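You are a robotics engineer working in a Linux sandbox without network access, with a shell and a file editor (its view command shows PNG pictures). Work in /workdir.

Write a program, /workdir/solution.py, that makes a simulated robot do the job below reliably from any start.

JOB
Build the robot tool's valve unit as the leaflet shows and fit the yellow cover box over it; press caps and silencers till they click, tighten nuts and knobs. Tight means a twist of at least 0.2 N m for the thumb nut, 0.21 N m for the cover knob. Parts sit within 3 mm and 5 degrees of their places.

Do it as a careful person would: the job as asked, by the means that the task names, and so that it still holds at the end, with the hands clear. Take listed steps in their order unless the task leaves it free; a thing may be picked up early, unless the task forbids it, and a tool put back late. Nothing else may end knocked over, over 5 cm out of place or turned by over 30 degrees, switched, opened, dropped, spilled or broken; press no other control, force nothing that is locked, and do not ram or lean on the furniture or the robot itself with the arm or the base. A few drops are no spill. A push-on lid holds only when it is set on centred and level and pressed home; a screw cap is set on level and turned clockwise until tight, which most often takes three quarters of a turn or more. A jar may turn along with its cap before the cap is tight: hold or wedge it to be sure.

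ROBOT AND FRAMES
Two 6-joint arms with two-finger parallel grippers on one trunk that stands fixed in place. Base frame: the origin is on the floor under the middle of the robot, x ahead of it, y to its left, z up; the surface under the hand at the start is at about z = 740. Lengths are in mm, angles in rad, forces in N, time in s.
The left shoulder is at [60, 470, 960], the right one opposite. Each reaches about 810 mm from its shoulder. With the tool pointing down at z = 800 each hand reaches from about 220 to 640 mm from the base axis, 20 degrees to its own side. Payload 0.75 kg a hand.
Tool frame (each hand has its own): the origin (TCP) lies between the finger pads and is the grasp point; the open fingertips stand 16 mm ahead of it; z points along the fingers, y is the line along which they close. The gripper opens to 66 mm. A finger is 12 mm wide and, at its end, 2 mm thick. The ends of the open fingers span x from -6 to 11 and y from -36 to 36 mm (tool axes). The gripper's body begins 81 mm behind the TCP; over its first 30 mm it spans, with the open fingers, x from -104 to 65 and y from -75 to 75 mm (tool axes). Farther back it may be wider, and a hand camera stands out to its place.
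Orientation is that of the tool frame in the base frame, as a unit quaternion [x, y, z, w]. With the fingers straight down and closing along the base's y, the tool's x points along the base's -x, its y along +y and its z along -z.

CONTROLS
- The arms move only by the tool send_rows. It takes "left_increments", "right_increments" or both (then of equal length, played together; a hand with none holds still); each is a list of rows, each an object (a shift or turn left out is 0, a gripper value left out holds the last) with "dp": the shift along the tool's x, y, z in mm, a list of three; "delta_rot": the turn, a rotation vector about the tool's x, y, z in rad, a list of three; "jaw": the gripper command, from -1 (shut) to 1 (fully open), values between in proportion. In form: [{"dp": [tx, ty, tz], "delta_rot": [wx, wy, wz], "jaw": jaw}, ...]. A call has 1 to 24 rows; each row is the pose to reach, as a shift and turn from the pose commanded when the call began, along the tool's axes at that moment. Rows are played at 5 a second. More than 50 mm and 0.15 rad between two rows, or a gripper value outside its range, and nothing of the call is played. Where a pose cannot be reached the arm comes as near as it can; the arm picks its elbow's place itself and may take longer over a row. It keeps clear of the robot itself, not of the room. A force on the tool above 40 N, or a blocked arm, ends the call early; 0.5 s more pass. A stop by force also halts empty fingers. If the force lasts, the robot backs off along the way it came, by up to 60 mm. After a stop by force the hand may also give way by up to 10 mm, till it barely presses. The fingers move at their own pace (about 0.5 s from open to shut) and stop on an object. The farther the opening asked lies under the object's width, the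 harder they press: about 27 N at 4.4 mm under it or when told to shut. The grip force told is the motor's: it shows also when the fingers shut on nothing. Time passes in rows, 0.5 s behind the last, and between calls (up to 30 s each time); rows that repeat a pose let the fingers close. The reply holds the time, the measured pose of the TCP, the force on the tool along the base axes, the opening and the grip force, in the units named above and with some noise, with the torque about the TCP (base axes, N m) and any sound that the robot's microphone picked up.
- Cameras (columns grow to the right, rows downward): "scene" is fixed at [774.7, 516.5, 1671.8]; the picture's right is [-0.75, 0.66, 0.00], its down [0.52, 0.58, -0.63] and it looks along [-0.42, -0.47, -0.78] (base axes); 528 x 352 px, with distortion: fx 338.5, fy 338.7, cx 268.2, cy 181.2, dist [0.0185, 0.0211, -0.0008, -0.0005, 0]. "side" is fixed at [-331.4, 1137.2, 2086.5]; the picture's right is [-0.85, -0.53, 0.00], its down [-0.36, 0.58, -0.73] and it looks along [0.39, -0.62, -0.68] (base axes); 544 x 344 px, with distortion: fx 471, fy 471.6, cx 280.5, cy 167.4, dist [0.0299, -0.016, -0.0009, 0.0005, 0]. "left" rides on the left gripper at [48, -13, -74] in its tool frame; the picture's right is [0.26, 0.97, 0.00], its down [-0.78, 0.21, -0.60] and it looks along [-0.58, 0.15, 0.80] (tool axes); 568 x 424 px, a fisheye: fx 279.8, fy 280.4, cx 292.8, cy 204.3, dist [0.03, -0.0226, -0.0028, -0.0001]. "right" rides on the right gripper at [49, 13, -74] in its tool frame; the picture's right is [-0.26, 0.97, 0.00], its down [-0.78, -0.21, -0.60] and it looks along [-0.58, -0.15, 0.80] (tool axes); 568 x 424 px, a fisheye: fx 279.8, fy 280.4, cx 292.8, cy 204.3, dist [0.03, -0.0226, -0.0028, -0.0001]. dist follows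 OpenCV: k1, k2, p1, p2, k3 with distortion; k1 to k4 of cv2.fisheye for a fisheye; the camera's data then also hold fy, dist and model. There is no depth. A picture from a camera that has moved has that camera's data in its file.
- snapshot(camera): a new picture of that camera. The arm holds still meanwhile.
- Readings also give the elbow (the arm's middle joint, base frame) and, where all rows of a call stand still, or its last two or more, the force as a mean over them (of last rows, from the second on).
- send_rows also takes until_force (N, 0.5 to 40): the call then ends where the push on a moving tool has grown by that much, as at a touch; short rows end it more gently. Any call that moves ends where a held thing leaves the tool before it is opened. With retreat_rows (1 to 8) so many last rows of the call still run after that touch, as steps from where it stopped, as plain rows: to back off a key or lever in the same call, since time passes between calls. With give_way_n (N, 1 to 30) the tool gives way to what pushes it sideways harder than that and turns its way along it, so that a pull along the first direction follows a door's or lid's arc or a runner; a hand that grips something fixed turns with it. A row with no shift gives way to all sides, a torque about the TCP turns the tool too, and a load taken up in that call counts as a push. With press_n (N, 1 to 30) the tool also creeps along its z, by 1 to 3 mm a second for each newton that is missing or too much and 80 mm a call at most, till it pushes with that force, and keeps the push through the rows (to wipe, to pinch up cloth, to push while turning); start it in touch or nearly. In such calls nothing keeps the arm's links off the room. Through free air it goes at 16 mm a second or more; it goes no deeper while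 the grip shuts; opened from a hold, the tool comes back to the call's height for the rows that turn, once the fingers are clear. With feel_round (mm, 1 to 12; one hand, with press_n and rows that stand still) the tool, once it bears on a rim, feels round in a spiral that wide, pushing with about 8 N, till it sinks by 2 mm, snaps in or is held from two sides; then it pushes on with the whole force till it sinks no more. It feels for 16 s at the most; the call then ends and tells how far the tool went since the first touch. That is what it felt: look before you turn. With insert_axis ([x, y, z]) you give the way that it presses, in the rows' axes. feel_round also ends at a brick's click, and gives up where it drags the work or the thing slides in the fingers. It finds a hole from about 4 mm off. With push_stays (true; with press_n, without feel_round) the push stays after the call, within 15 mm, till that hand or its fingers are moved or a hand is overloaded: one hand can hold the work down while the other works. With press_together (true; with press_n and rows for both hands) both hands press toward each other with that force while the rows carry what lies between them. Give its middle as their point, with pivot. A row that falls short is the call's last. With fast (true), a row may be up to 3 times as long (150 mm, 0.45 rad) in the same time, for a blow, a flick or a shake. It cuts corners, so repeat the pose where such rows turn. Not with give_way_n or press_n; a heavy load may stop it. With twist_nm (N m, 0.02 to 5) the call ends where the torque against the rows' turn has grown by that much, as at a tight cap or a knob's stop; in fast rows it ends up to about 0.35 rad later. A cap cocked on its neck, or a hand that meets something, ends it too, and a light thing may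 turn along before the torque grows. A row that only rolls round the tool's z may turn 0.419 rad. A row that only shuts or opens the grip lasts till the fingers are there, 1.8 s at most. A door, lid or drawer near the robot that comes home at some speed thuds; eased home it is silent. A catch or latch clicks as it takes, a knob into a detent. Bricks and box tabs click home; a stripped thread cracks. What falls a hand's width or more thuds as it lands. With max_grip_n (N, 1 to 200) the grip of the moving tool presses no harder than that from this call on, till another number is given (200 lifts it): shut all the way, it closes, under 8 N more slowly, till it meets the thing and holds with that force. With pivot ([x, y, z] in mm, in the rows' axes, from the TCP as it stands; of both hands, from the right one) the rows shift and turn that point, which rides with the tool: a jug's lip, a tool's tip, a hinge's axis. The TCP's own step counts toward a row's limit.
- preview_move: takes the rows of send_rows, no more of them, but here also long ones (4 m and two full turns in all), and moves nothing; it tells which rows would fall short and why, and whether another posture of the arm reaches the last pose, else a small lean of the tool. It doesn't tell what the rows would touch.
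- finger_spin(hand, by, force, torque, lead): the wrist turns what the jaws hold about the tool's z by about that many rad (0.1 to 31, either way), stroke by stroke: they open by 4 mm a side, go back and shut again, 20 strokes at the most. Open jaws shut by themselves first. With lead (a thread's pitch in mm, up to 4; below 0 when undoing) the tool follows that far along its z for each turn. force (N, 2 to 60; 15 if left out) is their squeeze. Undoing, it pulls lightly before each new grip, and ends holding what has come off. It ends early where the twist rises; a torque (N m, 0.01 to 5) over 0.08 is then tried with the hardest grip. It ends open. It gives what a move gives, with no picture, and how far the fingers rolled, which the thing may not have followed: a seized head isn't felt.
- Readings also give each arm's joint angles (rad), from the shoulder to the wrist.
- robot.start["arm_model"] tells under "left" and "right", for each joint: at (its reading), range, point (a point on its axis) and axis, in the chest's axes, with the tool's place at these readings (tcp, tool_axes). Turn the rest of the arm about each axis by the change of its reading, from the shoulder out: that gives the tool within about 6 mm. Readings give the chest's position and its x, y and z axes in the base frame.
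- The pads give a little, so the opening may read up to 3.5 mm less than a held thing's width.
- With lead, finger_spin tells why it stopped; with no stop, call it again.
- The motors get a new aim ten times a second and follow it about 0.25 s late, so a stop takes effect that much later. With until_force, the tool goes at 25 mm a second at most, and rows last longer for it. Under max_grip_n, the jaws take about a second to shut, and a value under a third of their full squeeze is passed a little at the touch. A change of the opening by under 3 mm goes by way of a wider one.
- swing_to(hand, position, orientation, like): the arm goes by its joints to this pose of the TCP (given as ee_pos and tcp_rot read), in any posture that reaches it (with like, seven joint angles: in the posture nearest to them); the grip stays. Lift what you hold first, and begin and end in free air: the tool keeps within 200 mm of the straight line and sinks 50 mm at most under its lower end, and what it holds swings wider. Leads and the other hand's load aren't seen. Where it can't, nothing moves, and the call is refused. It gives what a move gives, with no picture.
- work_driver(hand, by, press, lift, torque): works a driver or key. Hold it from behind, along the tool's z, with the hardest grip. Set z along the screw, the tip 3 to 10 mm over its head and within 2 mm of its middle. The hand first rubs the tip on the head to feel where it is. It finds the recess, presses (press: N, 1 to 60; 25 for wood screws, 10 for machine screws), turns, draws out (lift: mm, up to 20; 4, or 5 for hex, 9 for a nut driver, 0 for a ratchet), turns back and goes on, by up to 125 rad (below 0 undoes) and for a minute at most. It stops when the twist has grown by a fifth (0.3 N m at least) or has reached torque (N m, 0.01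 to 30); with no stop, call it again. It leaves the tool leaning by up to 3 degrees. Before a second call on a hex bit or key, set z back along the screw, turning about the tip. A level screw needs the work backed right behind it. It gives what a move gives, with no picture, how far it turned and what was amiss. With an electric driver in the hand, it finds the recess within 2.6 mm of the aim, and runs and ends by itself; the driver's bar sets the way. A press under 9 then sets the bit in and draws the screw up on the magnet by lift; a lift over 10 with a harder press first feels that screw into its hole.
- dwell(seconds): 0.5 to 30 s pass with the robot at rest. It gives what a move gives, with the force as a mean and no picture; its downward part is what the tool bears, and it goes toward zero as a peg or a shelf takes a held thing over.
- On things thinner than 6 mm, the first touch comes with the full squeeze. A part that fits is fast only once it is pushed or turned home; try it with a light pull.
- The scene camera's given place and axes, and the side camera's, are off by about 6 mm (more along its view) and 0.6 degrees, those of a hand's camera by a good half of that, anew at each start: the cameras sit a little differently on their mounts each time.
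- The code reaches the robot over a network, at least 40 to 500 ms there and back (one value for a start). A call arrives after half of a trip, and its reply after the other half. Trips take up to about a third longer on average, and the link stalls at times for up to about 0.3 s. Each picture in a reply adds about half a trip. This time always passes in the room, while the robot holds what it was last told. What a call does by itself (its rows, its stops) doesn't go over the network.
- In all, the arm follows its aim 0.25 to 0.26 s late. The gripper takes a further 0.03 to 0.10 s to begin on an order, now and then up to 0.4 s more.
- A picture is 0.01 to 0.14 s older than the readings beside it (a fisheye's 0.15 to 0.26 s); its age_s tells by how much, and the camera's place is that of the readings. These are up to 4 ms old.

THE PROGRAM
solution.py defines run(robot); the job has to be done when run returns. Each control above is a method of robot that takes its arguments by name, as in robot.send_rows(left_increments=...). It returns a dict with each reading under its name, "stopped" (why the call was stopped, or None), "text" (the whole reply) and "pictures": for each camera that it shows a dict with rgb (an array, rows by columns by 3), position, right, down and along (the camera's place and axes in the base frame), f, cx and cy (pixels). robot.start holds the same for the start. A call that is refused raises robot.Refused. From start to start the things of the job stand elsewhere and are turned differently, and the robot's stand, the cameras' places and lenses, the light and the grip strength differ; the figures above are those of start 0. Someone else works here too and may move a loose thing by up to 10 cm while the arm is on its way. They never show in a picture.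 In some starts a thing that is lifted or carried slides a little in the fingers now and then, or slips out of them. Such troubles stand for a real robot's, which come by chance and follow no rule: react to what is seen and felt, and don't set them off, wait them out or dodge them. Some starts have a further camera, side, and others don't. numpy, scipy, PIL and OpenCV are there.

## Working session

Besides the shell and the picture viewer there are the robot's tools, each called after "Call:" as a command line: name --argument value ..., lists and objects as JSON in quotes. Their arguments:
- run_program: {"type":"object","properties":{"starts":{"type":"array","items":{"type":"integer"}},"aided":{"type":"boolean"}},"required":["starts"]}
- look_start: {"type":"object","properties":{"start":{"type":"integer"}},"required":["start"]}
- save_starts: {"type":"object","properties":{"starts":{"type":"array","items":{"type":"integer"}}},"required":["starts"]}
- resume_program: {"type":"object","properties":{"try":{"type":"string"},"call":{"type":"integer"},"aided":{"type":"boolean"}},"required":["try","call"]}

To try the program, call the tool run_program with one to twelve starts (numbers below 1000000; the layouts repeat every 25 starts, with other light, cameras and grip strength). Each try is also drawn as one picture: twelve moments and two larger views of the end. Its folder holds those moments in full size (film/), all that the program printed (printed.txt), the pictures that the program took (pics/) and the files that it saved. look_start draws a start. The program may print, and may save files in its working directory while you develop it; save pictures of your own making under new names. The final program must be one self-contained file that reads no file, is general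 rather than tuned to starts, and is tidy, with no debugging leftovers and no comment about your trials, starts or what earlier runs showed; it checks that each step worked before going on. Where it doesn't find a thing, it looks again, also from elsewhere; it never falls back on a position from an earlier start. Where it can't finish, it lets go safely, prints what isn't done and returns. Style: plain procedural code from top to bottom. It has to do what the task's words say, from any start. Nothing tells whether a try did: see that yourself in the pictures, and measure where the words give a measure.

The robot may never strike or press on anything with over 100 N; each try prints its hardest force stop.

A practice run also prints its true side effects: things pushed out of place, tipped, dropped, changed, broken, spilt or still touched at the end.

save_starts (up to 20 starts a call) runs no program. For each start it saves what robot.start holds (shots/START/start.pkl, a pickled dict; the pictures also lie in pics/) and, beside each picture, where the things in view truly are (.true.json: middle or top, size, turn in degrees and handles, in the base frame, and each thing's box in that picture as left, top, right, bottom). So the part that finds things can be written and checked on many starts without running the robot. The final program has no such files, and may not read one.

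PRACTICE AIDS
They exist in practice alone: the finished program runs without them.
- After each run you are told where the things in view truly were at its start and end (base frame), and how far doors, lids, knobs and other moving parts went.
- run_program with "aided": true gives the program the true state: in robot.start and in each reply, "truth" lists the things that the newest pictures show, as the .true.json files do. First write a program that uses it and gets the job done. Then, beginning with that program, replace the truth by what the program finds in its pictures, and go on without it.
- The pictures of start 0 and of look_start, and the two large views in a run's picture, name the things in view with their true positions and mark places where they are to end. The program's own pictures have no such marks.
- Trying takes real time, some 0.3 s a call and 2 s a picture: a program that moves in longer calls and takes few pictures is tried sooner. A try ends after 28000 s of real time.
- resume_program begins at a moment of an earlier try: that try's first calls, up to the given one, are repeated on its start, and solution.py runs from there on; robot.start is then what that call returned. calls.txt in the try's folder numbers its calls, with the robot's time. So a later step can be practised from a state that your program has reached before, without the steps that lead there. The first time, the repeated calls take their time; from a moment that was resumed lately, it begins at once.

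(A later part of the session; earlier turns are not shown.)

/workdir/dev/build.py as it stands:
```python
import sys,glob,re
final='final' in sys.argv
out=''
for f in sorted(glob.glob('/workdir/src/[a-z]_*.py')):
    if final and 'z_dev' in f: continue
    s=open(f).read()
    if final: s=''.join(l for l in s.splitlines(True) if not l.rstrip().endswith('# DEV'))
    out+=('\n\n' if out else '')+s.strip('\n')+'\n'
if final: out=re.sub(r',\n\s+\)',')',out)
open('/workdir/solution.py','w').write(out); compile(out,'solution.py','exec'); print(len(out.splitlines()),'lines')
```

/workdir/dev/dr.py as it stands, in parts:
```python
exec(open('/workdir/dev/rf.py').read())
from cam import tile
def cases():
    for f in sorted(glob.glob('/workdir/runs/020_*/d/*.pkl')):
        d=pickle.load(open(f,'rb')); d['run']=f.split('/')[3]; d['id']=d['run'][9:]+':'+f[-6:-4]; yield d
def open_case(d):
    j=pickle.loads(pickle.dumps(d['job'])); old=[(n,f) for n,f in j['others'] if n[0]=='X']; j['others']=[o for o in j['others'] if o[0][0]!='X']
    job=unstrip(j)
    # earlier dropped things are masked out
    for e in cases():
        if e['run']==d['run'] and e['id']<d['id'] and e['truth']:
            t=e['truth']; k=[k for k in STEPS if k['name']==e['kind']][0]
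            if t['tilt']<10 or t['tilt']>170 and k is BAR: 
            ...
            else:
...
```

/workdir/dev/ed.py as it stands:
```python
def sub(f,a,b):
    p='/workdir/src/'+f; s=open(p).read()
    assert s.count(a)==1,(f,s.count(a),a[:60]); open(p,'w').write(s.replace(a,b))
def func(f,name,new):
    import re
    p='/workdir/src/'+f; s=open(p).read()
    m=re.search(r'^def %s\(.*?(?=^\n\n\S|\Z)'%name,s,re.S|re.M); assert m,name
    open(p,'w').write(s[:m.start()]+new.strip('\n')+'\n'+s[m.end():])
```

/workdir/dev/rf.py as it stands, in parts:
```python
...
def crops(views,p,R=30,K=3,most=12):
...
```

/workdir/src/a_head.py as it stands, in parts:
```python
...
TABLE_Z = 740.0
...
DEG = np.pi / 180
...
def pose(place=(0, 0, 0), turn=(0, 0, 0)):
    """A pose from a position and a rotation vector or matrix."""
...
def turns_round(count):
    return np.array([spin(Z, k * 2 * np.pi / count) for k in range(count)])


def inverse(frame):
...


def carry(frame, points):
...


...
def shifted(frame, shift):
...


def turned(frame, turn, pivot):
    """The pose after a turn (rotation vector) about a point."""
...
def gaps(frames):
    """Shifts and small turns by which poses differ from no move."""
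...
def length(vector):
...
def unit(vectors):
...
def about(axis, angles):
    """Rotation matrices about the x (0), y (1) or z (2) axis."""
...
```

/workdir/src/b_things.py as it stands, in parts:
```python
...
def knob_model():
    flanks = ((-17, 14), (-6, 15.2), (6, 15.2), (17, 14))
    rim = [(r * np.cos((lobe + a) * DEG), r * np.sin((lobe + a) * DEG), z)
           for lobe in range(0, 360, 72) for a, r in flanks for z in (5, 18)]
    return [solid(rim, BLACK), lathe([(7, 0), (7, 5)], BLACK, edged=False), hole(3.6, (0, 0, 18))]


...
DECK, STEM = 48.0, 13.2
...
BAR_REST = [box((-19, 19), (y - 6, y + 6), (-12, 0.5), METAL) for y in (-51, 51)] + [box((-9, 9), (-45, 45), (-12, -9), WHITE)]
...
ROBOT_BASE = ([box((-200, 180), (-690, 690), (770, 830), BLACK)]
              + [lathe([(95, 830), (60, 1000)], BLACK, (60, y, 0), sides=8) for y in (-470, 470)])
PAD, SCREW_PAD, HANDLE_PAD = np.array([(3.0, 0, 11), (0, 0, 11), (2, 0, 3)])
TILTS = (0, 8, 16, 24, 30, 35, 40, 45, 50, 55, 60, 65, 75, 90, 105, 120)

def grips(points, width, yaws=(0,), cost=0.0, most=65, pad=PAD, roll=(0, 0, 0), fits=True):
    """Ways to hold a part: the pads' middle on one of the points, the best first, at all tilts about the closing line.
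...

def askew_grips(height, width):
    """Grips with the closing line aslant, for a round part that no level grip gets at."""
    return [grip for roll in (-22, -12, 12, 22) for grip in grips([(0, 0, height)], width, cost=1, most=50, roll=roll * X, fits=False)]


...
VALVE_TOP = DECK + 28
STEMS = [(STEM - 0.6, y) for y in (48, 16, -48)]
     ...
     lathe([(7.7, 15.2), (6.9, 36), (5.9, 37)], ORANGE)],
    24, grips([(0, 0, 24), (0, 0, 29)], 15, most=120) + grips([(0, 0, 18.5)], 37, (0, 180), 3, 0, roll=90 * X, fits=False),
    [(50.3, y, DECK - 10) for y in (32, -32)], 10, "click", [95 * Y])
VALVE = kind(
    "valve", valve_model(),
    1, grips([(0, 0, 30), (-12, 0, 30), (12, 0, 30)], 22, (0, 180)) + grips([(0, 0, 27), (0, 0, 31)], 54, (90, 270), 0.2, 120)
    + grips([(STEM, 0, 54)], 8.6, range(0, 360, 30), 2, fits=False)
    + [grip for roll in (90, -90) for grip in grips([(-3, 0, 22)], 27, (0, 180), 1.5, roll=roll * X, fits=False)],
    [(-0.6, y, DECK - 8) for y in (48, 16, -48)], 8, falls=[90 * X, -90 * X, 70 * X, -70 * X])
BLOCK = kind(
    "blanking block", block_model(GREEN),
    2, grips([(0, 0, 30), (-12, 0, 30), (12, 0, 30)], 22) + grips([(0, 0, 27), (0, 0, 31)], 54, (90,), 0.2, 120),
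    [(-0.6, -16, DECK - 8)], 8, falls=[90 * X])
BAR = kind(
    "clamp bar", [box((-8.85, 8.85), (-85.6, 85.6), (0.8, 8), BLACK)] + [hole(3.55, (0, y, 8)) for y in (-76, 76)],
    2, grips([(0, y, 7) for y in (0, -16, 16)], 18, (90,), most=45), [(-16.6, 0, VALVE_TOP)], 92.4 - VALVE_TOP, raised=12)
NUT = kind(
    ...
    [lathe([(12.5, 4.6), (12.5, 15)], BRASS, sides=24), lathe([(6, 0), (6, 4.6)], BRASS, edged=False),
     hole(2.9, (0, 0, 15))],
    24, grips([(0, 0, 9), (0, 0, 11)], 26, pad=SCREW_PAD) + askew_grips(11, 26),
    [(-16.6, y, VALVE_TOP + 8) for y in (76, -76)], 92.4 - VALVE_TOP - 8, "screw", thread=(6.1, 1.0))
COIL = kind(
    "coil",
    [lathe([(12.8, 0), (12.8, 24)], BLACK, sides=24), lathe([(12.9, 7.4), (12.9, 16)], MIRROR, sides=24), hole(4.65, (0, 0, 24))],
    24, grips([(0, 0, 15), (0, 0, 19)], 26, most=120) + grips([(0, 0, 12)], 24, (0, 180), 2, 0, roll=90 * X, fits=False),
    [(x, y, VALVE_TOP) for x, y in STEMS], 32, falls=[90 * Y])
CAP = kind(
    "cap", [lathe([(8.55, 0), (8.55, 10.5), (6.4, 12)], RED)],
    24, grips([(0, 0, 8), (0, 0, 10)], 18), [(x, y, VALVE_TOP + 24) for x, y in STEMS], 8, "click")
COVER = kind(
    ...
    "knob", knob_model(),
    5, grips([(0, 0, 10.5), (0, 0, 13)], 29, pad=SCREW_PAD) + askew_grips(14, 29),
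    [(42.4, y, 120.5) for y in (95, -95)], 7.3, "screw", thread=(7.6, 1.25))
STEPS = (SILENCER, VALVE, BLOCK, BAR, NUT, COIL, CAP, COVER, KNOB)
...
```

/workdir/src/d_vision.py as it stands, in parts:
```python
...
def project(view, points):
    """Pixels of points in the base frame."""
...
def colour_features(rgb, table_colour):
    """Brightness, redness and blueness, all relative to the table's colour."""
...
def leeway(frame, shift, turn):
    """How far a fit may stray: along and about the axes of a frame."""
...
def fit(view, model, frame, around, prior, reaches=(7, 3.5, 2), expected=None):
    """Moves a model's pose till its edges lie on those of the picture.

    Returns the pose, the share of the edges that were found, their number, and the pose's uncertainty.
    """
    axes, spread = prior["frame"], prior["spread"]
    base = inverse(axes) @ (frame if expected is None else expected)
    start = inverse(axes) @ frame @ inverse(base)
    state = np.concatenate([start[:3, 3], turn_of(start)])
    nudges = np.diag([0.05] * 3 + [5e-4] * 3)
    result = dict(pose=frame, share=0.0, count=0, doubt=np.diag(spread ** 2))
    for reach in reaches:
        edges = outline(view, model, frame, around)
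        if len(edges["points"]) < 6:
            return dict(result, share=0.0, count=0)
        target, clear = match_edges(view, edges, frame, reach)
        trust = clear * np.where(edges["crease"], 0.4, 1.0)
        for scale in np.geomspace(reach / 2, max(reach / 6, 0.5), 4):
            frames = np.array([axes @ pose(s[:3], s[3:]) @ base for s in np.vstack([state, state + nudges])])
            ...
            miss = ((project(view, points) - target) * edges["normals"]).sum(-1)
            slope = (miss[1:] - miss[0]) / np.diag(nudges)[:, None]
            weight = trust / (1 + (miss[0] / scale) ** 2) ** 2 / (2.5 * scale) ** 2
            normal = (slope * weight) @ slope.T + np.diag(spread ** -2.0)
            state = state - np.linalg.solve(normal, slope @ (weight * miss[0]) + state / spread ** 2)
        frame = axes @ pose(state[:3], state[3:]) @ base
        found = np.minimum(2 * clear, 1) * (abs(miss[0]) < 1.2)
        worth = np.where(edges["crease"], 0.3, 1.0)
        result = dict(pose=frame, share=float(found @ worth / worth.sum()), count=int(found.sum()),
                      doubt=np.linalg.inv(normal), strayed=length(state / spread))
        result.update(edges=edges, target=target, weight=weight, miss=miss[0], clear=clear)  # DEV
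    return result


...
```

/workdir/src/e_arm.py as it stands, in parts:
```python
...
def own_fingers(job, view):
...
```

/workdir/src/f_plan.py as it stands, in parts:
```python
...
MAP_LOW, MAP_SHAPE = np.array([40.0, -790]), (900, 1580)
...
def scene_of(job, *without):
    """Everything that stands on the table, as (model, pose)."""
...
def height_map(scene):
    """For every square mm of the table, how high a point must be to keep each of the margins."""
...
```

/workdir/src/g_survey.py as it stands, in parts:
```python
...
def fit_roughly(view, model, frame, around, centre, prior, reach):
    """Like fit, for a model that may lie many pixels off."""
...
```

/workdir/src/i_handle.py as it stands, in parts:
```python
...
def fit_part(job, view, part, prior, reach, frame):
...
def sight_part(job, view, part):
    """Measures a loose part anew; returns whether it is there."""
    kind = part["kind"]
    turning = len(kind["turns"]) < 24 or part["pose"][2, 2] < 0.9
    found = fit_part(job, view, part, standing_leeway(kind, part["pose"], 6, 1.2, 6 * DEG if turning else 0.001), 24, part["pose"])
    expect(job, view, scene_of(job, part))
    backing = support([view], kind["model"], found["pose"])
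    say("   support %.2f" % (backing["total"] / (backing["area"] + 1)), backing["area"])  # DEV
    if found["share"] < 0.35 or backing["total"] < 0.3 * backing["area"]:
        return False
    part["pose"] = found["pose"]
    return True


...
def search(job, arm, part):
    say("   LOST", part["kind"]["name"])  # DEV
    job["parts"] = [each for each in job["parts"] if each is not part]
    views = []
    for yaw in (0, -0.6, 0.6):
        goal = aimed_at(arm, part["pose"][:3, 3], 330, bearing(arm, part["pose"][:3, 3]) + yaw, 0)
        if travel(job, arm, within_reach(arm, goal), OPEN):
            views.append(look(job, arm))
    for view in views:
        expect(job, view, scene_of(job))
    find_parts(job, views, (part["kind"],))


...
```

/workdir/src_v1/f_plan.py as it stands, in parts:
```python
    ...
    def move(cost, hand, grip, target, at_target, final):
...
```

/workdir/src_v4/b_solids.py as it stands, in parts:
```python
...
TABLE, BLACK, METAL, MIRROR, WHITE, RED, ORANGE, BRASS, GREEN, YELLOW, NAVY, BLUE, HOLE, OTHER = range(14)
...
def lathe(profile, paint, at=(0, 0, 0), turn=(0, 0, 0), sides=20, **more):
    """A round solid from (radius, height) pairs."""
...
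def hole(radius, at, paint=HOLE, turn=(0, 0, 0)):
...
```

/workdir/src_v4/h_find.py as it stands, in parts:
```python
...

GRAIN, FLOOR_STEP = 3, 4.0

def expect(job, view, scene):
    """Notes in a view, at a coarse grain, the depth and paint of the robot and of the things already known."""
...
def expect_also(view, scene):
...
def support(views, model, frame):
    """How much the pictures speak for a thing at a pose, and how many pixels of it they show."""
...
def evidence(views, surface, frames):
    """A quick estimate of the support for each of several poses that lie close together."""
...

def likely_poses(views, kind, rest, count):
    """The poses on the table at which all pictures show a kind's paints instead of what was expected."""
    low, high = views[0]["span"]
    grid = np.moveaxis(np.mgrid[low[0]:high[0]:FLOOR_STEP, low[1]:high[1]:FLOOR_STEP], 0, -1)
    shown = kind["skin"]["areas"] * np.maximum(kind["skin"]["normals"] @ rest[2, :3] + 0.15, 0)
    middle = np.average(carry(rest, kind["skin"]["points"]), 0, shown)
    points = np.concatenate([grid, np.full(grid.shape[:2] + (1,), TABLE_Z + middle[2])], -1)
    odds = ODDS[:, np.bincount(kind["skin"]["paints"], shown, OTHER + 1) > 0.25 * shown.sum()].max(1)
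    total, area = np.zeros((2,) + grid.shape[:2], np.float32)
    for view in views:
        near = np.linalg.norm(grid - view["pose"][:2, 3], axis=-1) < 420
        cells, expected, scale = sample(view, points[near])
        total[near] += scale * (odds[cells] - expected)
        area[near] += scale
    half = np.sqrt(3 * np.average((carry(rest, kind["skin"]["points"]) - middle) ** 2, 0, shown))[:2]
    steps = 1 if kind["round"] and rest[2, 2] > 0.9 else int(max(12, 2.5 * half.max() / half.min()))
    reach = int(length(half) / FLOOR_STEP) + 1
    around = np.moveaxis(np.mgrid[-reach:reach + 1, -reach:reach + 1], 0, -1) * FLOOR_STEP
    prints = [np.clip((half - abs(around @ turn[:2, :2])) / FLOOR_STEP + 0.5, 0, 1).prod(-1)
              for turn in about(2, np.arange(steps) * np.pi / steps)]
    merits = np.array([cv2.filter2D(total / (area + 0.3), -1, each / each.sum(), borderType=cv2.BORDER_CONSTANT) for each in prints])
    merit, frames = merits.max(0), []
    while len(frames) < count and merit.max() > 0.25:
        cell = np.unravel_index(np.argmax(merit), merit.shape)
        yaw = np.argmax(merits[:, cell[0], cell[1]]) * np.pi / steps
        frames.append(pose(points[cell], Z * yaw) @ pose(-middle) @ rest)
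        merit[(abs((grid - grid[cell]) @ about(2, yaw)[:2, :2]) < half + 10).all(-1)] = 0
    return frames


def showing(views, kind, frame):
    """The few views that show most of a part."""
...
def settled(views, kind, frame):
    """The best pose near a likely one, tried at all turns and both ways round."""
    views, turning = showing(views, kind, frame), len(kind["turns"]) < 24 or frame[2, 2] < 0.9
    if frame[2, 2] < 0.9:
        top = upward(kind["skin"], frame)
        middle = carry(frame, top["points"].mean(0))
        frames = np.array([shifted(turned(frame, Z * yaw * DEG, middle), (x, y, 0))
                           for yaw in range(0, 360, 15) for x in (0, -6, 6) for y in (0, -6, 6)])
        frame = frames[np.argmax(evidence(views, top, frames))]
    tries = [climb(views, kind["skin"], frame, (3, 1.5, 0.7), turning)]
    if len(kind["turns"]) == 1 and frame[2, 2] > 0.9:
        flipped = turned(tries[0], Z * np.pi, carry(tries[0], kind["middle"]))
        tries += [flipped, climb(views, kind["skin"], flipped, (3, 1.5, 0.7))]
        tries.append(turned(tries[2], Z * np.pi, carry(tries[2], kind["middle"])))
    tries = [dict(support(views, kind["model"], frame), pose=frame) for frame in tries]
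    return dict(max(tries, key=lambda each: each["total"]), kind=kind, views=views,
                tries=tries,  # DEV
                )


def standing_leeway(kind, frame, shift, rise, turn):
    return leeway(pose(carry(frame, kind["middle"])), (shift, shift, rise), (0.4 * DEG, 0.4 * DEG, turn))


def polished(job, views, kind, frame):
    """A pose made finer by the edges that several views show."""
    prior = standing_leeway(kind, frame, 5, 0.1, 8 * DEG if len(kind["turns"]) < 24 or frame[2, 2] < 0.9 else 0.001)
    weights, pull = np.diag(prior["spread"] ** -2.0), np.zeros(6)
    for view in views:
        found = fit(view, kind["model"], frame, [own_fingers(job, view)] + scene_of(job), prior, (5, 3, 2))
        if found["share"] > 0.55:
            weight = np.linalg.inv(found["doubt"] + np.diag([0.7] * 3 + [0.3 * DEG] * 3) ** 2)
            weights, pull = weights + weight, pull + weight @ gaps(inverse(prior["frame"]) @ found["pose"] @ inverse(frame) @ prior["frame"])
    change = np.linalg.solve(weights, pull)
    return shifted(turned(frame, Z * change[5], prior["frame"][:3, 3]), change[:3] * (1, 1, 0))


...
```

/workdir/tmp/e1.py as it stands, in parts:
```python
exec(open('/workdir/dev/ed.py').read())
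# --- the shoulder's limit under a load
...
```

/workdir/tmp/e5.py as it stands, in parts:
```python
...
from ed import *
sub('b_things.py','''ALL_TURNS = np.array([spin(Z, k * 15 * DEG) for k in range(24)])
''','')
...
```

View /workdir/tmp/a.png

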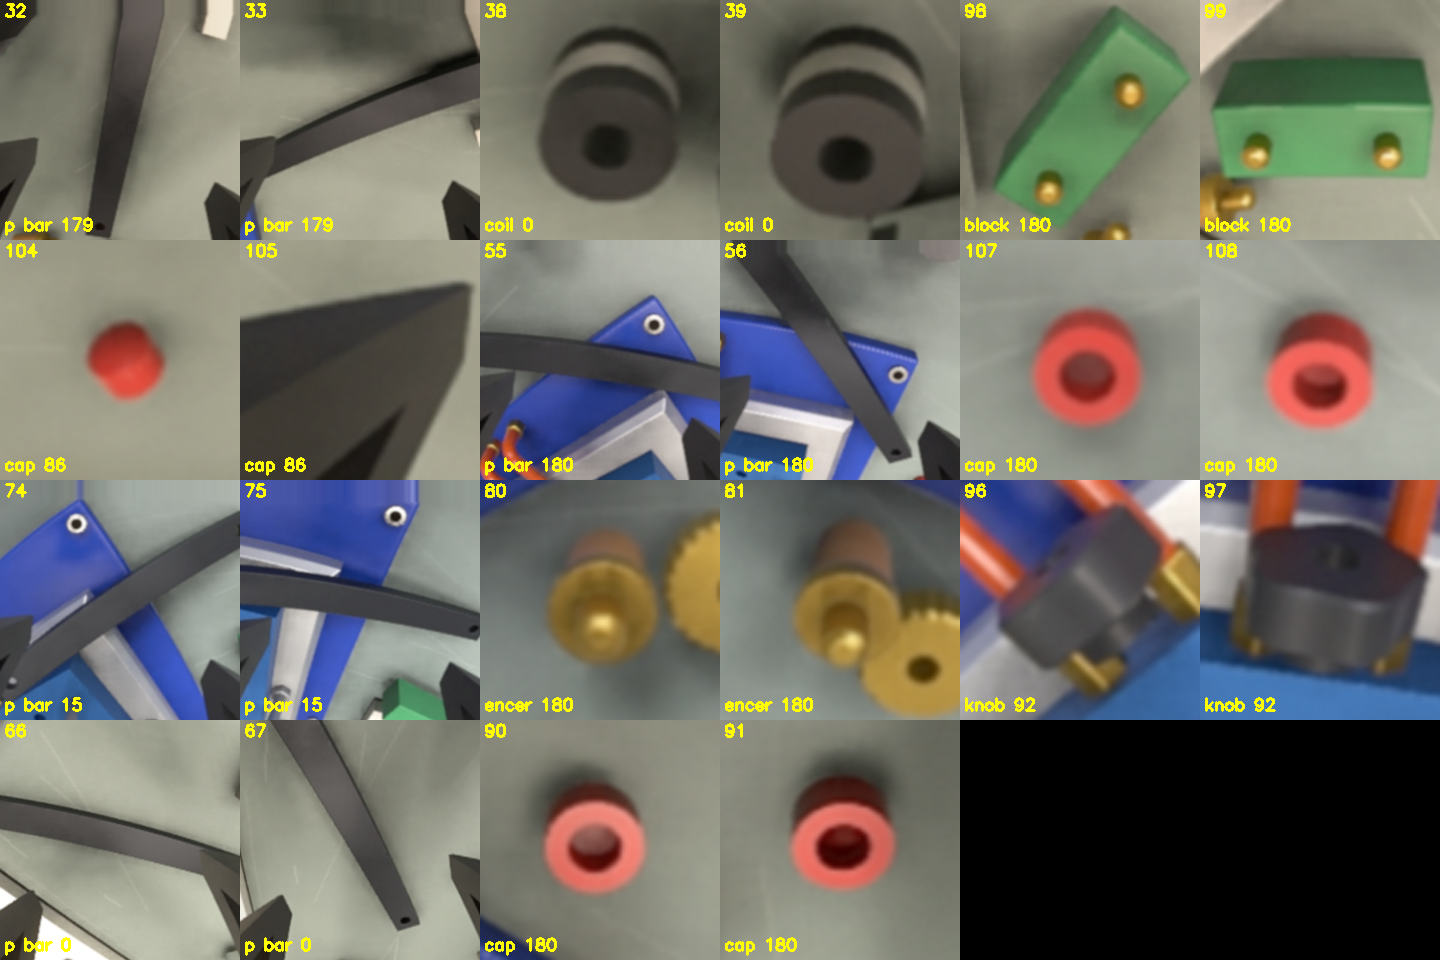

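```bash
cd /workdir && cp -r src src_v5 && cat > tmp/e2.py <<'E'
exec(open('/workdir/dev/ed.py').read())
# --- kinds: more rests, grips all round
sub('b_things.py','TILTS = (0, 8, 16, 24, 30, 35, 40, 45, 50, 55, 60, 65, 75, 90, 105, 120)','TILTS = (0, 8, 16, 24, 30, 35, 40, 45, 50, 55, 60, 65, 75, 90, 105, 120, 130, 135, 140, 160, 180)')
sub('b_things.py','''def askew_grips(height, width):''','''def overturned_grips(height, width, yaws=(0,)):
    """Grips from the side and from below, which turn a part back that lies upside down."""
    return [grip for grip in grips([(0, 0, height)], width, yaws, 0.5, 180, fits=False) if grip["tool"][2, 2] > -0.3]


def askew_grips(height, width):''')
func('b_things.py','kind','''
def kind(name, model, alike, holds, seats, entry, fixing="set", falls=(), tumbles=(), raised=0, weight=0, thread=None):
    """A kind of part.

    alike: how often it looks the same in a full turn. entry: how far above its seat it first touches.
    falls: the turns, in degrees, by which it may lie fallen over; tumbles: further ones after a drop.
    raised: the height of its own stand. weight: in N, where it is enough to bend the arm.
    thread: how deep it screws down, and its pitch.
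    """
    corners = np.concatenate([piece["corners"] for piece in model])
    lying = [shifted(fallen, Z * (0.3 - carry(fallen, corners)[:, 2].min())) for fallen in (pose(turn=turn * DEG) for turn in (*falls, *tumbles))]
    return dict(name=name, model=model, turns=turns_round(alike),
                round=alike > 2, grips=holds, seats=[pose(seat) for seat in seats], entry=entry, fixing=fixing,
                approach=1.1 * entry + 22, weight=weight, thread=thread,
                rests=[pose(Z * raised)] * (raised > 0) + [np.eye(4)] + lying[:len(falls)], lying=lying,
                corners=corners, middle=(corners.min(0) + corners.max(0)) / 2,
                skin=skin(model, np.ptp(corners, axis=0).max() ** 0.7 / 3.6))
''')
sub('b_things.py','''15, most=120) + grips([(0, 0, 18.5)], 37, (0, 180), 3, 0, roll=90 * X, fits=False),
    [(50.3, y, DECK - 10) for y in (32, -32)], 10, "click", [95 * Y])''','''15, most=120) + overturned_grips(21, 15)
    + grips([(0, 0, 18.5)], 37, (0, 180), 3, 0, roll=90 * X, fits=False),
    [(50.3, y, DECK - 10) for y in (32, -32)], 10, "click", [95 * Y], [180 * Y])''')
sub('b_things.py','falls=[90 * X, -90 * X, 70 * X, -70 * X])','falls=[90 * X, -90 * X, 70 * X, -70 * X], tumbles=[90 * Y, -90 * Y])')
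sub('b_things.py','''54, (90,), 0.2, 120),
    [(-0.6, -16, DECK - 8)], 8, falls=[90 * X])''','''54, (90,), 0.2, 120)
    + overturned_grips(20, 54, (90,)),
    [(-0.6, -16, DECK - 8)], 8, falls=[90 * X], tumbles=[90 * Y, 180 * Y])''')
sub('b_things.py','''    2, grips([(0, y, 7) for y in (0, -16, 16)], 18, (90,), most=45), [(-16.6, 0, VALVE_TOP)], 92.4 - VALVE_TOP, raised=12)''',
'''    2, grips([(0, y, 7) for y in (0, -16, 16)], 18, (90,), most=45), [(-16.6, 0, VALVE_TOP)], 92.4 - VALVE_TOP, raised=12)''')
sub('b_things.py','''     hole(2.9, (0, 0, 15))],
    24, grips([(0, 0, 9), (0, 0, 11)], 26, pad=SCREW_PAD) + askew_grips(11, 26),
    [(-16.6, y, VALVE_TOP + 8) for y in (76, -76)], 92.4 - VALVE_TOP - 8, "screw", thread=(6.1, 1.0))''','''     hole(2.9, (0, 0, 15)), hole(2.9, (0, 0, 0))],
    24, grips([(0, 0, 9), (0, 0, 11)], 26, pad=SCREW_PAD) + askew_grips(11, 26) + overturned_grips(6.5, 26),
    [(-16.6, y, VALVE_TOP + 8) for y in (76, -76)], 92.4 - VALVE_TOP - 8, "screw", tumbles=[90 * Y, 180 * Y], thread=(6.1, 1.0))''')
sub('b_things.py','''lathe([(12.9, 7.4), (12.9, 16)], MIRROR, sides=24), hole(4.65, (0, 0, 24))],''','''lathe([(12.9, 7.4), (12.9, 16)], MIRROR, sides=24),
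     hole(4.65, (0, 0, 24)), hole(4.65, (0, 0, 0))],''')
sub('b_things.py','''(6.4, 12)], RED)],
    24, grips([(0, 0, 8), (0, 0, 10)], 18), [(x, y, VALVE_TOP + 24) for x, y in STEMS], 8, "click")''','''(6.4, 12)], RED), hole(4.6, (0, 0, 0), RED)],
    24, grips([(0, 0, 8), (0, 0, 10)], 18) + overturned_grips(3.5, 18),
    [(x, y, VALVE_TOP + 24) for x, y in STEMS], 8, "click", tumbles=[90 * Y, 180 * Y])''')
sub('b_things.py','''askew_grips(14, 29),
    [(42.4, y, 120.5) for y in (95, -95)], 7.3, "screw", thread=(7.6, 1.25))''','''askew_grips(14, 29) + overturned_grips(9, 29),
    [(42.4, y, 120.5) for y in (95, -95)], 7.3, "screw", tumbles=[90 * Y @ about(2, 0), 180 * Y], thread=(7.6, 1.25))'''.replace(' @ about(2, 0)',''))
sub('b_things.py','edged=False), hole(3.6, (0, 0, 18))]','edged=False), hole(3.6, (0, 0, 18)), hole(3.6, (0, 0, 0))]')

# --- finding
sub('h_find.py','def likely_poses(views, kind, rest, count):\n    """The poses on the table at which','def likely_poses(views, kind, rest, count, ground=None):\n    """The poses on the table, or on a ground above it, at which')
sub('h_find.py','''    points = np.concatenate([grid, np.full(grid.shape[:2] + (1,), TABLE_Z + middle[2])], -1)
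''','''    points = np.dstack([grid, middle[2] + (np.full(grid.shape[:2], TABLE_Z) if ground is None else ground_under(ground, grid))])
''')
func('h_find.py','standing_leeway','''
def resting_leeway(part, shift, rise, turn):
    """How a part may be off as it rests: it keeps its height and tilt unless it lies on something."""
    kind, frame = part["kind"], part["pose"]
    lowest = min(kind["rests"] + kind["lying"], key=lambda rest: length(rest[2] + (0, 0, 0, TABLE_Z) - frame[2]))
    tilt, rise = (0.4 * DEG, rise) if not part["uneven"] else (4 * DEG, 3)
    turning = len(kind["turns"]) < 24 or frame[2, 2] < 0.9
    return leeway(pose(carry(frame, kind["middle"])), (shift, shift, rise), (tilt, tilt, turn if turning else 0.001))
'''.replace('''    lowest = min(kind["rests"] + kind["lying"], key=lambda rest: length(rest[2] + (0, 0, 0, TABLE_Z) - frame[2]))\n''',''))
func('h_find.py','polished','''
def polished(job, views, part):
    """A part's pose made finer by the edges that several views show, with the share of them that were found, and their number."""
    frame, prior = part["pose"], resting_leeway(part, 5, 0.1, 8 * DEG)
    weights, pull, shares, counts = np.diag(prior["spread"] ** -2.0), np.zeros(6), [], []
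    for view in views:
        found = fit(view, part["kind"]["model"], frame, [own_fingers(job, view)] + scene_of(job), prior, (5, 3, 2))
        shares.append(found["share"])
        counts.append(found["edge_count"])
        if found["share"] > 0.55:
            weight = np.linalg.inv(found["doubt"] + np.diag([0.7] * 3 + [0.3 * DEG] * 3) ** 2)
            weights, pull = weights + weight, pull + weight @ gaps(inverse(prior["frame"]) @ found["pose"] @ inverse(frame) @ prior["frame"])
    change = np.linalg.solve(weights, pull) * (1 if part["uneven"] else np.array([1, 1, 0, 0, 0, 1]))
    return dict(part, pose=shifted(turned(frame, change[3:], prior["frame"][:3, 3]), change[:3]),
                share=np.dot(shares, counts) / (sum(counts) + 1), edge_count=sum(counts))
''')
sub('d_vision.py','result = dict(pose=frame, share=0.0, count=0, doubt=np.diag(spread ** 2))','result = dict(pose=frame, share=0.0, count=0, edge_count=0, doubt=np.diag(spread ** 2))')
sub('d_vision.py','count=int(found.sum()),\n','count=int(found.sum()), edge_count=len(found),\n')
E
python tmp/e2.py; grep -n "standing_leeway\|polished" src/*.py
```

```text
src/h_find.py:152:def polished(job, views, part):
src/h_find.py:180:        job["parts"].append(dict(kind=best["kind"], pose=polished(job, best["views"][:4], best["kind"], best["pose"]), placed=False))
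src/i_handle.py:16:    found = fit_part(job, view, part, standing_leeway(kind, part["pose"], 6, 1.2, 6 * DEG if turning else 0.001), 24, part["pose"])
```

```bash
cd /workdir && cat > tmp/e3.py <<'E'
exec(open('/workdir/dev/ed.py').read())
func('h_find.py','climb','''
def ground_of(job):
    """The height of what a falling thing would land on, for every square mm."""
    heights = height_map([(model, frame) for model, frame in scene_of(job) if model is not ROBOT_BASE])[0]
    return TABLE_Z + cv2.erode(heights, np.ones((5, 5), np.uint8)) / 4


def ground_under(ground, points):
    return ground[tuple(np.clip(points[..., k] - MAP_LOW[k] + 0.5, 0, MAP_SHAPE[k] - 1).astype(int) for k in (0, 1))]


def laid(ground, surface, frames):
    """The poses raised or lowered till the surface touches the ground."""
    points = surface["points"] @ frames[:, :3, :3].transpose(0, 2, 1) + frames[:, None, :3, 3]
    return frames - np.multiply.outer((points[..., 2] - ground_under(ground, points)).min(1), np.outer((0, 0, 1, 0), (0, 0, 0, 1)))


def climb(views, surface, frame, steps, turning=True, ground=None):
    """Shifts and turns a pose, by ever finer steps, to where the evidence is best. On a ground it tilts too, and tends to lie low."""
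    centre = surface["points"].mean(0)
    reach = np.linalg.norm(surface["points"] - centre, axis=1).max()
    axes = [Z] * turning + [X, Y] * (ground is not None)
    moves = np.array([(x, y, 0, 0, 0, 0) for x in (0, -1, 1) for y in (0, -1, 1)] + [(0, 0, 0, *(sign * axis / reach)) for axis in axes for sign in (1, -1)])
    for step in steps:
        for _ in range(16):
            frames = np.array([shifted(turned(frame, move[3:], carry(frame, centre)), move[:3]) for move in moves * step])
            frames = frames if ground is None else laid(ground, surface, frames)
            merits, lift = evidence(views, surface, frames), frames[:, 2] @ np.append(centre, 1)
            best = np.argmax(merits - SINK * abs(merits[0]) * (lift - lift[0]))
            frame = frames[best]
            if best == 0:
                break
    return frame
''')
sub('h_find.py','GRAIN, FLOOR_STEP = 3, 4.0','GRAIN, FLOOR_STEP, SINK = 3, 4.0, 0.02')
sub('h_find.py','''    return dict(max(tries, key=lambda each: each["total"]), kind=kind, views=views,''','''    return dict(max(tries, key=lambda each: each["total"]), kind=kind, views=views, uneven=False, placed=False,''')
func('h_find.py','find_parts','''
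def missing(job, kind):
    return len(kind["seats"]) - sum(part["kind"] is kind for part in job["parts"])


def worth(find):
    """A find's support, less where its edges do not show, as with a shadow."""
    return find["total"] * min(find.get("share", 1) / 0.65, 1) ** 2


def add_part(job, find):
    job["parts"].append({key: find[key] for key in ("kind", "pose", "uneven", "placed")})
    job["parts"][-1].update(total=find["total"], area=find["area"], rivals="share %.2f" % find["share"])  # DEV
    return job["parts"][-1]


def find_parts(job, views, kinds):
    """Adds the missing parts of these kinds to the job, the best seen first; each explains away its own pixels."""
    finds = [settled(views, kind, frame) for kind in kinds if missing(job, kind) for rest in kind["rests"]
             for frame in likely_poses(views, kind, rest, sum(missing(job, each) for each in kinds) + 2)]
    while finds := [find for find in finds if missing(job, find["kind"]) and worth(find) > 0.5 * find["area"] + 30]:
        best = max(finds, key=worth)
        if "share" not in best:
            best.update(polished(job, best["views"][:4], best))
            continue
        found = [(best["kind"]["model"], add_part(job, best)["pose"])]
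        if best["kind"] is BAR and not any(model is BAR_REST for model, _ in job["others"]):
            job["others"].append((BAR_REST, best["pose"]))
            found.append(job["others"][-1])
        for view in views:
            expect_also(view, found)
        finds = [find for find in finds if length(middle_of(find) - middle_of(best)) > 16]
        for find in finds:
            if length(middle_of(find) - middle_of(best)) < 250:
                find.update(support(find["views"], find["kind"]["model"], find["pose"]))


def fallen_finds(views, ground, kind):
    """Rough finds of a part that may lie on anything in any way, the best first and one for each place."""
    finds = []
    for rest in [np.eye(4)] + kind["lying"]:
        for frame in likely_poses(views, kind, rest, 3, ground):
            near = showing(views, kind, frame)
            frame = climb(near, kind["skin"], frame, (3, 1.5), ground=ground)
            finds.append(dict(support(near, kind["model"], frame), kind=kind, pose=frame))
    finds = sorted((find for find in finds if find["total"] > 0.3 * find["area"] + 15), key=worth, reverse=True)
    return [find for rank, find in enumerate(finds) if all(length(middle_of(find) - middle_of(each)) > 30 for each in finds[:rank])]


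def fallen_pose(job, views, ground, rough, seat):
    """How a roughly found part lies, from close views: on any of its sides, or on the seat that it was meant for."""
    kind, middle, frames = rough["kind"], middle_of(rough), []
    for rest in [np.eye(4)] + kind["lying"]:
        yaws = np.arange(0, 360, 400 if kind["round"] and abs(rest[2, 2]) > 0.9 else 15) * DEG
        tries = [laid(ground, kind["skin"], np.array([pose(middle + (x, y, 0), Z * yaw) @ pose(-carry(rest, kind["middle"])) @ rest
                                                       for x in (0, -5, 5) for y in (0, -5, 5)])) for yaw in yaws]
        merits = np.array([evidence(views, kind["skin"], each) for each in tries])
        for _ in range(1 + (len(yaws) > 1)):
            yaw, place = np.unravel_index(np.argmax(merits), merits.shape)
            frames.append(climb(views, kind["skin"], tries[yaw][place], (3, 1.5, 0.7), ground=ground))
            merits[np.cos(yaws - yaws[yaw]) > 0.3] = -np.inf
    if length((middle - seat[:3, 3])[:2]) < 25:
        frames += [shifted(seat, Z * height) for height in np.linspace(0, kind["entry"], 3)]
    finds = [polished(job, views, dict(kind=kind, pose=frame, uneven=True, placed=False)) for frame in frames]
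    for find in finds:
        find.update(support(views, kind["model"], find["pose"]))
    fallen_pose.finds = finds  # DEV
    return max(finds, key=lambda each: each["total"] + EDGE_WORTH * each["edge_count"] * (2 * each["share"] - 1))
''')
sub('h_find.py','SINK = 3, 4.0, 0.02','SINK, EDGE_WORTH = 3, 4.0, 0.02, 10')
sub('h_find.py','''def resting_leeway(''','''def middle_of(part):
    return carry(part["pose"], part["kind"]["middle"])


def resting_leeway(''')
sub('h_find.py','return leeway(pose(carry(frame, kind["middle"])), (shift','return leeway(pose(middle_of(part)), (shift')
sub('i_handle.py','''    turning = len(kind["turns"]) < 24 or part["pose"][2, 2] < 0.9
    found = fit_part(job, view, part, standing_leeway(kind, part["pose"], 6, 1.2, 6 * DEG if turning else 0.001), 24, part["pose"])''','''    found = fit_part(job, view, part, resting_leeway(part, 6, 1.2, 6 * DEG), 24, part["pose"])''')
E
python tmp/e3.py; python dev/build.py; cat > dev/t82.py <<'E'
exec(open('/workdir/dev/dr.py').read())
sel=sys.argv[1:]
for d in cases():
    t=d['truth']
    if sel and not any(s==d['id'] or s in d['kind'] for s in sel): continue
    job,views,kind=open_case(d); t0=time.time()
    for v in views: expect(job,v,scene_of(job))
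    ground=ground_of(job); R=fallen_finds(views[:3],ground,kind)
    s='%-5s %-8s'%(d['id'],d['kind'][-8:])+' '.join('%s%.1f/%d'%('*' if t and length(middle_of(r)-t['centre'])<20 else middle_of(r).round() if not t else '',r['total']/r['area'],r['area']) for r in R[:3])
    if t and len(views)>3:
        r=[r for r in R if length(middle_of(r)-t['centre'])<20]
        if r:
            f=fallen_pose(job,views[3:],ground,r[0],pose())
            tilt=np.degrees(np.arccos(np.clip(f['pose'][2,2],-1,1))); e=middle_of(f)-t['centre']
            dt=abs(tilt-t['tilt']); dt=min(dt,abs(180-tilt-t['tilt'])) if kind in(BAR,COIL) else dt
            s+=' -> err %s tilt %.0f/%d mean %.1f sh %.2f %s'%(e.round(1),tilt,t['tilt'],f['total']/f['area'],f['share'],'BAD' if dt>8 or length(e)>4 else '')
            if sel:
                for g in S.fallen_pose.finds: s+='\n      %s tilt %.0f total %.0f sh %.2f n %d'%((middle_of(g)-t['centre']).round(1),np.degrees(np.arccos(np.clip(g['pose'][2,2],-1,1))),g['total'],g['share'],g['edge_count'])
        else: s+=' MISSED %s'%t['centre']
    print(s,'%.1fs'%(time.time()-t0),flush=True)
E
python dev/t82.py
```

```text
2009 lines
15:00 humb nut*2.8/1287 0.7/1449 1.5/567 -> err [1.9 2.8 1.6] tilt 177/0 mean 2.9 sh 0.62 BAD 1.4s
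15:01 lamp bar*2.4/7821 1.1/5148 -> err [-1.7 -0.5  3.1] tilt 1/179 mean 2.0 sh 0.21  0.9s
15:02 coil    *2.0/1395 -> err [-2.3  0.5  1.2] tilt 9/0 mean 2.3 sh 0.66 BAD 1.0s
15:03 knob    *2.3/1620 0.8/1053 1.2/252 -> err [0.9 2.1 2. ] tilt 173/0 mean 2.9 sh 0.61 BAD 1.5s
15:04 coil    *2.0/1611 0.4/891 1.1/297 -> err [0.8 0.5 1. ] tilt 1/0 mean 2.5 sh 0.98  1.3s
15:05 cap     *3.2/675 -> err [ 0.4 -0.1 -0.4] tilt 180/0 mean 3.0 sh 0.80 BAD 1.5s
15:07 coil    *2.1/1017 -> err [ 0.5  1.1 -0.5] tilt 0/0 mean 2.2 sh 0.97  1.2s
15:08 valve   *2.4/3753 -> err [-0.9  1.8 -0. ] tilt 0/0 mean 2.3 sh 0.80  3.6s
15:09 silencer[452. 265. 759.]2.2/810 0.5s
15:10 cap     *3.2/531 -> err [0.9 1.  0.6] tilt 5/0 mean 3.1 sh 0.81  1.2s
15:11 knob    [ 560. -165.  750.]2.6/1701 0.5s
15:12 humb nut*3.0/1125 1.4/189 1.1/207 -> err [ 1.1  2.4 -0.2] tilt 1/0 mean 2.9 sh 0.77  1.5s
15:13 ng block*3.0/3303 -> err [0.  1.5 1. ] tilt 179/180 mean 3.0 sh 0.88  1.7s
15:14 cap     *3.2/279 0.5/477 0.5/324 -> err [ 0.1  1.2 -0.4] tilt 91/86 mean 3.2 sh 0.85  1.2s
15:15 valve   *1.9/2781 1.8/2619 -> err [-0.9  0.6 -1. ] tilt 85/77 mean 2.6 sh 0.66 BAD 3.2s
15:16 valve   *2.6/4662 -> err [-0.8  1.7 -0.3] tilt 89/90 mean 2.5 sh 0.77  2.8s
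16:00 coil    *2.0/1539 -> err [1.2 1.  0.9] tilt 0/0 mean 2.7 sh 0.98  1.1s
16:01 silencer[620. 410. 749.]3.0/1125 0.5s
16:02 humb nut2.1/1260 2.3/45 MISSED [265.0, -132.0, 747.0] 0.7s
16:03 valve   *3.0/4860 -> err [0.2 0.3 1.2] tilt 91/90 mean 2.9 sh 0.84  3.4s
16:05 humb nut*1.0/1278 0.4/1026 0.9/63 -> err [1.8 3.2 0.6] tilt 179/0 mean 2.9 sh 0.58 BAD 1.1s
16:06 lamp bar*2.1/7794 -> err [1.9 0.8 0.5] tilt 0/180 mean 2.8 sh 0.97  0.8s
16:07 cap     *3.2/639 0.4/378 -> err [ 0.5  0.6 -0.5] tilt 180/0 mean 3.1 sh 0.77 BAD 0.9s
16:08 silencer*2.0/882 -> err [2.2 1.3 0.7] tilt 98/96 mean 2.6 sh 0.69  1.0s
16:09 valve   *2.3/2277 -> err [-0.1 -0.2 -0.2] tilt 91/90 mean 2.8 sh 0.78  2.9s
16:10 knob    [ 286. -208.  751.]2.0/1656 0.5s
16:11 coil    *1.6/1665 0.3/1737 -> err [0.7 0.8 0.7] tilt 0/0 mean 2.3 sh 0.86  0.9s
16:12 ng block*3.2/3753 -> err [1.1 0.8 0.2] tilt 0/0 mean 3.2 sh 0.94  1.5s
16:13 valve   *2.2/3195 -> err [2.1 1.1 0.5] tilt 0/0 mean 2.5 sh 0.86  3.0s
16:14 cap     *3.2/666 0.4/216 -> err [ 2.1  1.  -0.5] tilt 180/0 mean 3.0 sh 0.80 BAD 1.2s
16:16 cap     *2.8/441 0.7/333 0.9/243 -> err [0.9 1.1 0.4] tilt 179/180 mean 3.2 sh 0.85  1.2s
2:00  ng block*2.8/3933 -> err [1.9 0.9 0.3] tilt 11/0 mean 3.1 sh 0.53 BAD 1.8s
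2:01  coil    *2.4/1476 -> err [0.1 1.1 0.4] tilt 0/0 mean 2.7 sh 0.95  0.9s
2:02  coil     0.5s
2:03  knob     0.5s
2:04  coil    *1.9/891 -> err [0.8 0.8 0.9] tilt 88/90 mean 2.3 sh 0.91  1.1s
2:05  cap     *3.2/612 1.2/90 1.1/90 -> err [-1.3  1.4 -0.2] tilt 180/0 mean 3.2 sh 0.78 BAD 1.2s
2:06  cap     *3.2/648 1.3/207 0.6/387 -> err [-0.4  1.8 -0.1] tilt 0/0 mean 3.2 sh 0.82  1.7s
2:08  valve   *2.3/4149 -> err [-1.4  2.   0.7] tilt 89/90 mean 2.9 sh 0.87  2.8s
2:09  lamp bar*2.2/7560 -> err [-0.   1.   0.2] tilt 14/15 mean 2.7 sh 0.86  0.8s
2:10  silencer*2.8/711 -> err [1.3 1.4 0.1] tilt 160/180 mean 2.4 sh 0.68 BAD 0.9s
2:11  valve   *1.5/3780 -> err [-0.6  0.9  1.1] tilt 90/90 mean 2.7 sh 0.78  2.6s
2:12  silencer[389.  68. 799.]2.4/1620 [508.  86. 759.]0.5/747 0.6s
2:13  knob    *2.0/1494 -> err [ 1.3  1.4 -2.5] tilt 90/92 mean 1.9 sh 0.56  0.9s
2:14  valve   *2.8/3654 -> err [-1.1  1.6  0.6] tilt 1/0 mean 2.8 sh 0.92  3.0s
2:15  humb nut2.8/1026 0.8/639 0.9/270 MISSED [516.0, 78.0, 747.0] 0.8s
7:00  knob    [526. -40. 752.]2.5/1521 0.5s
7:01  coil    *2.5/1764 2.0/909 -> err [-0.3 -1.3 -0.1] tilt 90/90 mean 2.7 sh 0.94  1.0s
7:02  cap     *3.2/666 -> err [-0.8 -1.6 -0.8] tilt 180/0 mean 3.2 sh 0.81 BAD 1.0s
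7:03  humb nut*2.9/1197 1.1/360 1.5/171 -> err [-1.3 -1.9  0.6] tilt 14/0 mean 3.0 sh 0.64 BAD 1.2s
7:04  ng block*3.1/3033 -> err [-1.6 -1.9  1.2] tilt 90/90 mean 3.2 sh 0.88  1.5s
7:05  valve   *2.8/3015 -> err [-2.  -0.5  0.3] tilt 15/0 mean 2.4 sh 0.40 BAD 3.5s
7:06  silencer3.0/720 *2.5/306 -> err [-1.2 -1.4 -0.3] tilt 90/96 mean 3.0 sh 0.88  1.0s
7:07  lamp bar*2.3/5103 -> err [ 2.  -8.   0.8] tilt 2/0 mean 2.8 sh 0.86 BAD 0.8s
7:08  coil    *2.0/1773 2.0/810 -> err [-1.3 -1.4  1.3] tilt 2/0 mean 1.8 sh 0.67  1.4s
7:09  cap     *3.2/630 -> err [-1.4 -1.2  0.3] tilt 0/0 mean 3.2 sh 0.86  1.1s
7:10  knob    *1.9/1566 2.4/324 -> err [ 0.2 -1.7  0.6] tilt 3/0 mean 2.8 sh 0.82  1.2s
7:11  cap     *3.1/675 0.3/630 -> err [ 0.4 -2.4  2.9] tilt 85/180 mean 2.9 sh 0.40 BAD 1.2s
7:12  coil    *2.0/1629 2.2/729 -> err [-1.8 -1.4  1.3] tilt 8/0 mean 2.4 sh 0.68 BAD 1.0s
7:13  valve   0.7/4446 2.3/1170 1.2s
7:15  valve   *2.2/3771 0.9/1872 -> err [-1.1 -1.8 -0.4] tilt 2/0 mean 2.4 sh 0.69  2.8s
7:16  humb nut*3.0/1260 1.0/729 -> err [-0.7 -1.8  0.2] tilt 1/0 mean 3.0 sh 0.71  1.3s
```

```bash
cd /workdir && cat > tmp/a.py <<'E'
exec(open('/workdir/dev/dr.py').read())
ims=[]
for d in cases():
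    t=d['truth']
    if t and d['kind']=='cap' and t['tilt']!=86:
        job,views,kind=open_case(d)
        F=pose((*t['centre'][:2],740))@(kind['lying'][1] if t['tilt']>90 else np.eye(4))
        for v in views[3:]:
            f=fit_roughly(v,kind['model'],F,[],kind['middle'],leeway(pose(t['centre']),(5,5,.1),.001),15)['pose']
            def col(P):
                u=project(v,carry(f,P)).round().astype(int); c=colour_features(v['rgb'][u[:,1],u[:,0]].astype(np.float32),v['table']); return '%s %s'%(np.median(c,0).round(1),np.percentile(c[:,0],(10,90)).round(1))
            a=np.linspace(0,6.28,20); ring=lambda r,z:np.c_[r*np.cos(a),r*np.sin(a),0*a+z]
            z=0 if t['tilt']>90 else 12
            e=unit((carry(inverse(f),v['pose'][:3,3]))*(1,1,0)); b=np.arctan2(e[1],e[0])+np.linspace(-1,1,20)
            print(d['id'],t['tilt'],'mid',col(np.r_[ring(1.5,z),ring(3.2,z)]),'ring',col(ring(6.5 if z==0 else 5.5,z)),'side',col(np.c_[8.5*np.cos(b),8.5*np.sin(b),0*b+5]))
    if t and (d['id'] in('15:00','15:03','16:05','7:03','2:00','7:05','15:01','15:05','16:14')):
        job,views,kind=open_case(d)
        R=120 if kind is BAR else 70 if kind in(BLOCK,VALVE) else 40
        for im in crops(views[3:],t['centre'],R=R,K=240/2/R):
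            im=cv2.resize(im,(240,240)); cv2.putText(im,'%s %s'%(d['id'],d['kind'][-5:]),(4,230),0,.55,(255,255,0),2); ims.append(im)
while len(ims)%6: ims.append(ims[0]*0)
cv2.imwrite('/workdir/tmp/a.png',np.vstack([np.hstack(ims[i:i+6]) for i in range(0,len(ims),6)])[:,:,::-1])
E
python tmp/a.py
```

```text
15:05 0 mid [-0.1  3.7 -0.4] [-0.2  0.1] ring [-0.2  3.8 -0.6] [-0.3  0. ] side [-0.9  3.2 -0.7] [-1.1 -0.5]
15:05 0 mid [0.1 3.4 0.2] [-0.   0.2] ring [0.1 3.5 0. ] [-0.1  0.3] side [-1.2  2.9 -0.5] [-1.3 -0.9]
15:10 0 mid [-0.   3.7 -0.4] [-0.1  0.1] ring [-0.1  3.8 -0.4] [-0.1  0.3] side [-1.   3.4 -0.2] [-1.1 -0.6]
15:10 0 mid [-0.2  3.7 -0.5] [-0.2 -0. ] ring [-0.2  3.8 -0.5] [-0.3 -0. ] side [-1.3  3.1 -0.5] [-1.5 -0.9]
16:07 0 mid [-0.6  3.7 -0.5] [-0.7 -0.5] ring [-0.6  3.6 -0.5] [-0.6 -0.3] side [-1.   3.3 -0.3] [-1.1 -0.8]
16:07 0 mid [-0.3  3.7 -0.4] [-0.4 -0.1] ring [-0.3  3.7 -0.4] [-0.4 -0.1] side [-1.2  3.2 -0.4] [-1.3 -0.9]
16:14 0 mid [-0.2  3.8 -0.4] [-0.3 -0.1] ring [-0.2  3.8 -0.5] [-0.4  0. ] side [-1.   3.  -0.3] [-1.1 -0.7]
16:14 0 mid [-0.1  3.7 -0.4] [-0.2  0. ] ring [-0.2  3.8 -0.5] [-0.3  0. ] side [-1.4  2.9 -0.4] [-1.5 -1.1]
16:16 180 mid [-0.8  3.2 -0.3] [-1.  -0.8] ring [-0.2  3.7 -0.4] [-0.2 -0.1] side [-0.6  3.5 -0.4] [-0.6 -0.5]
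16:16 180 mid [-0.9  3.5 -0.5] [-1.4 -0.6] ring [-0.1  3.7 -0.3] [-0.1 -0.1] side [-0.9  3.4 -0.4] [-1.  -0.6]
2:05 0 mid [-0.2  3.9 -0.5] [-0.3  0. ] ring [-0.2  3.9 -0.5] [-0.4  0.2] side [-0.4  3.6 -0.3] [-0.4 -0.3]
2:05 0 mid [-0.1  3.8 -0.5] [-0.2  0. ] ring [-0.1  3.8 -0.5] [-0.3  0.2] side [-0.8  3.5 -0.5] [-1.  -0.4]
2:06 0 mid [-0.2  3.8 -0.5] [-0.2 -0.1] ring [-0.2  3.8 -0.6] [-0.2 -0. ] side [-0.5  3.5 -0.3] [-0.6 -0.5]
2:06 0 mid [-0.1  3.8 -0.5] [-0.1  0.1] ring [-0.1  3.8 -0.5] [-0.2  0.1] side [-0.8  3.5 -0.3] [-1.1 -0.5]
7:02 0 mid [-0.5  3.7 -0.6] [-0.5 -0.3] ring [-0.5  3.8 -0.7] [-0.5 -0.1] side [-0.9  3.4 -0.5] [-0.9 -0.8]
7:02 0 mid [-0.2  3.7 -0.4] [-0.3 -0. ] ring [-0.3  3.8 -0.5] [-0.3  0.1] side [-1.1  3.4 -0.6] [-1.2 -0.8]
7:09 0 mid [-0.3  3.8 -0.7] [-0.4 -0.3] ring [-0.4  3.7 -0.6] [-0.5 -0. ] side [-0.7  3.5 -0.6] [-0.7 -0.6]
7:09 0 mid [-0.3  3.8 -0.5] [-0.3 -0.2] ring [-0.3  3.8 -0.6] [-0.3  0. ] side [-1.1  3.5 -0.6] [-1.3 -0.8]
7:11 180 mid [-0.7  3.  -0. ] [-1.5 -0.4] ring [0.1 3.4 0. ] [0.  0.2] side [-1.3  3.  -0.9] [-1.3 -1.1]
7:11 180 mid [-1.7  3.4 -0.4] [-1.9 -1.1] ring [ 0.1  3.5 -0. ] [0.  0.2] side [-1.3  3.  -0.8] [-1.4 -1.1]
```

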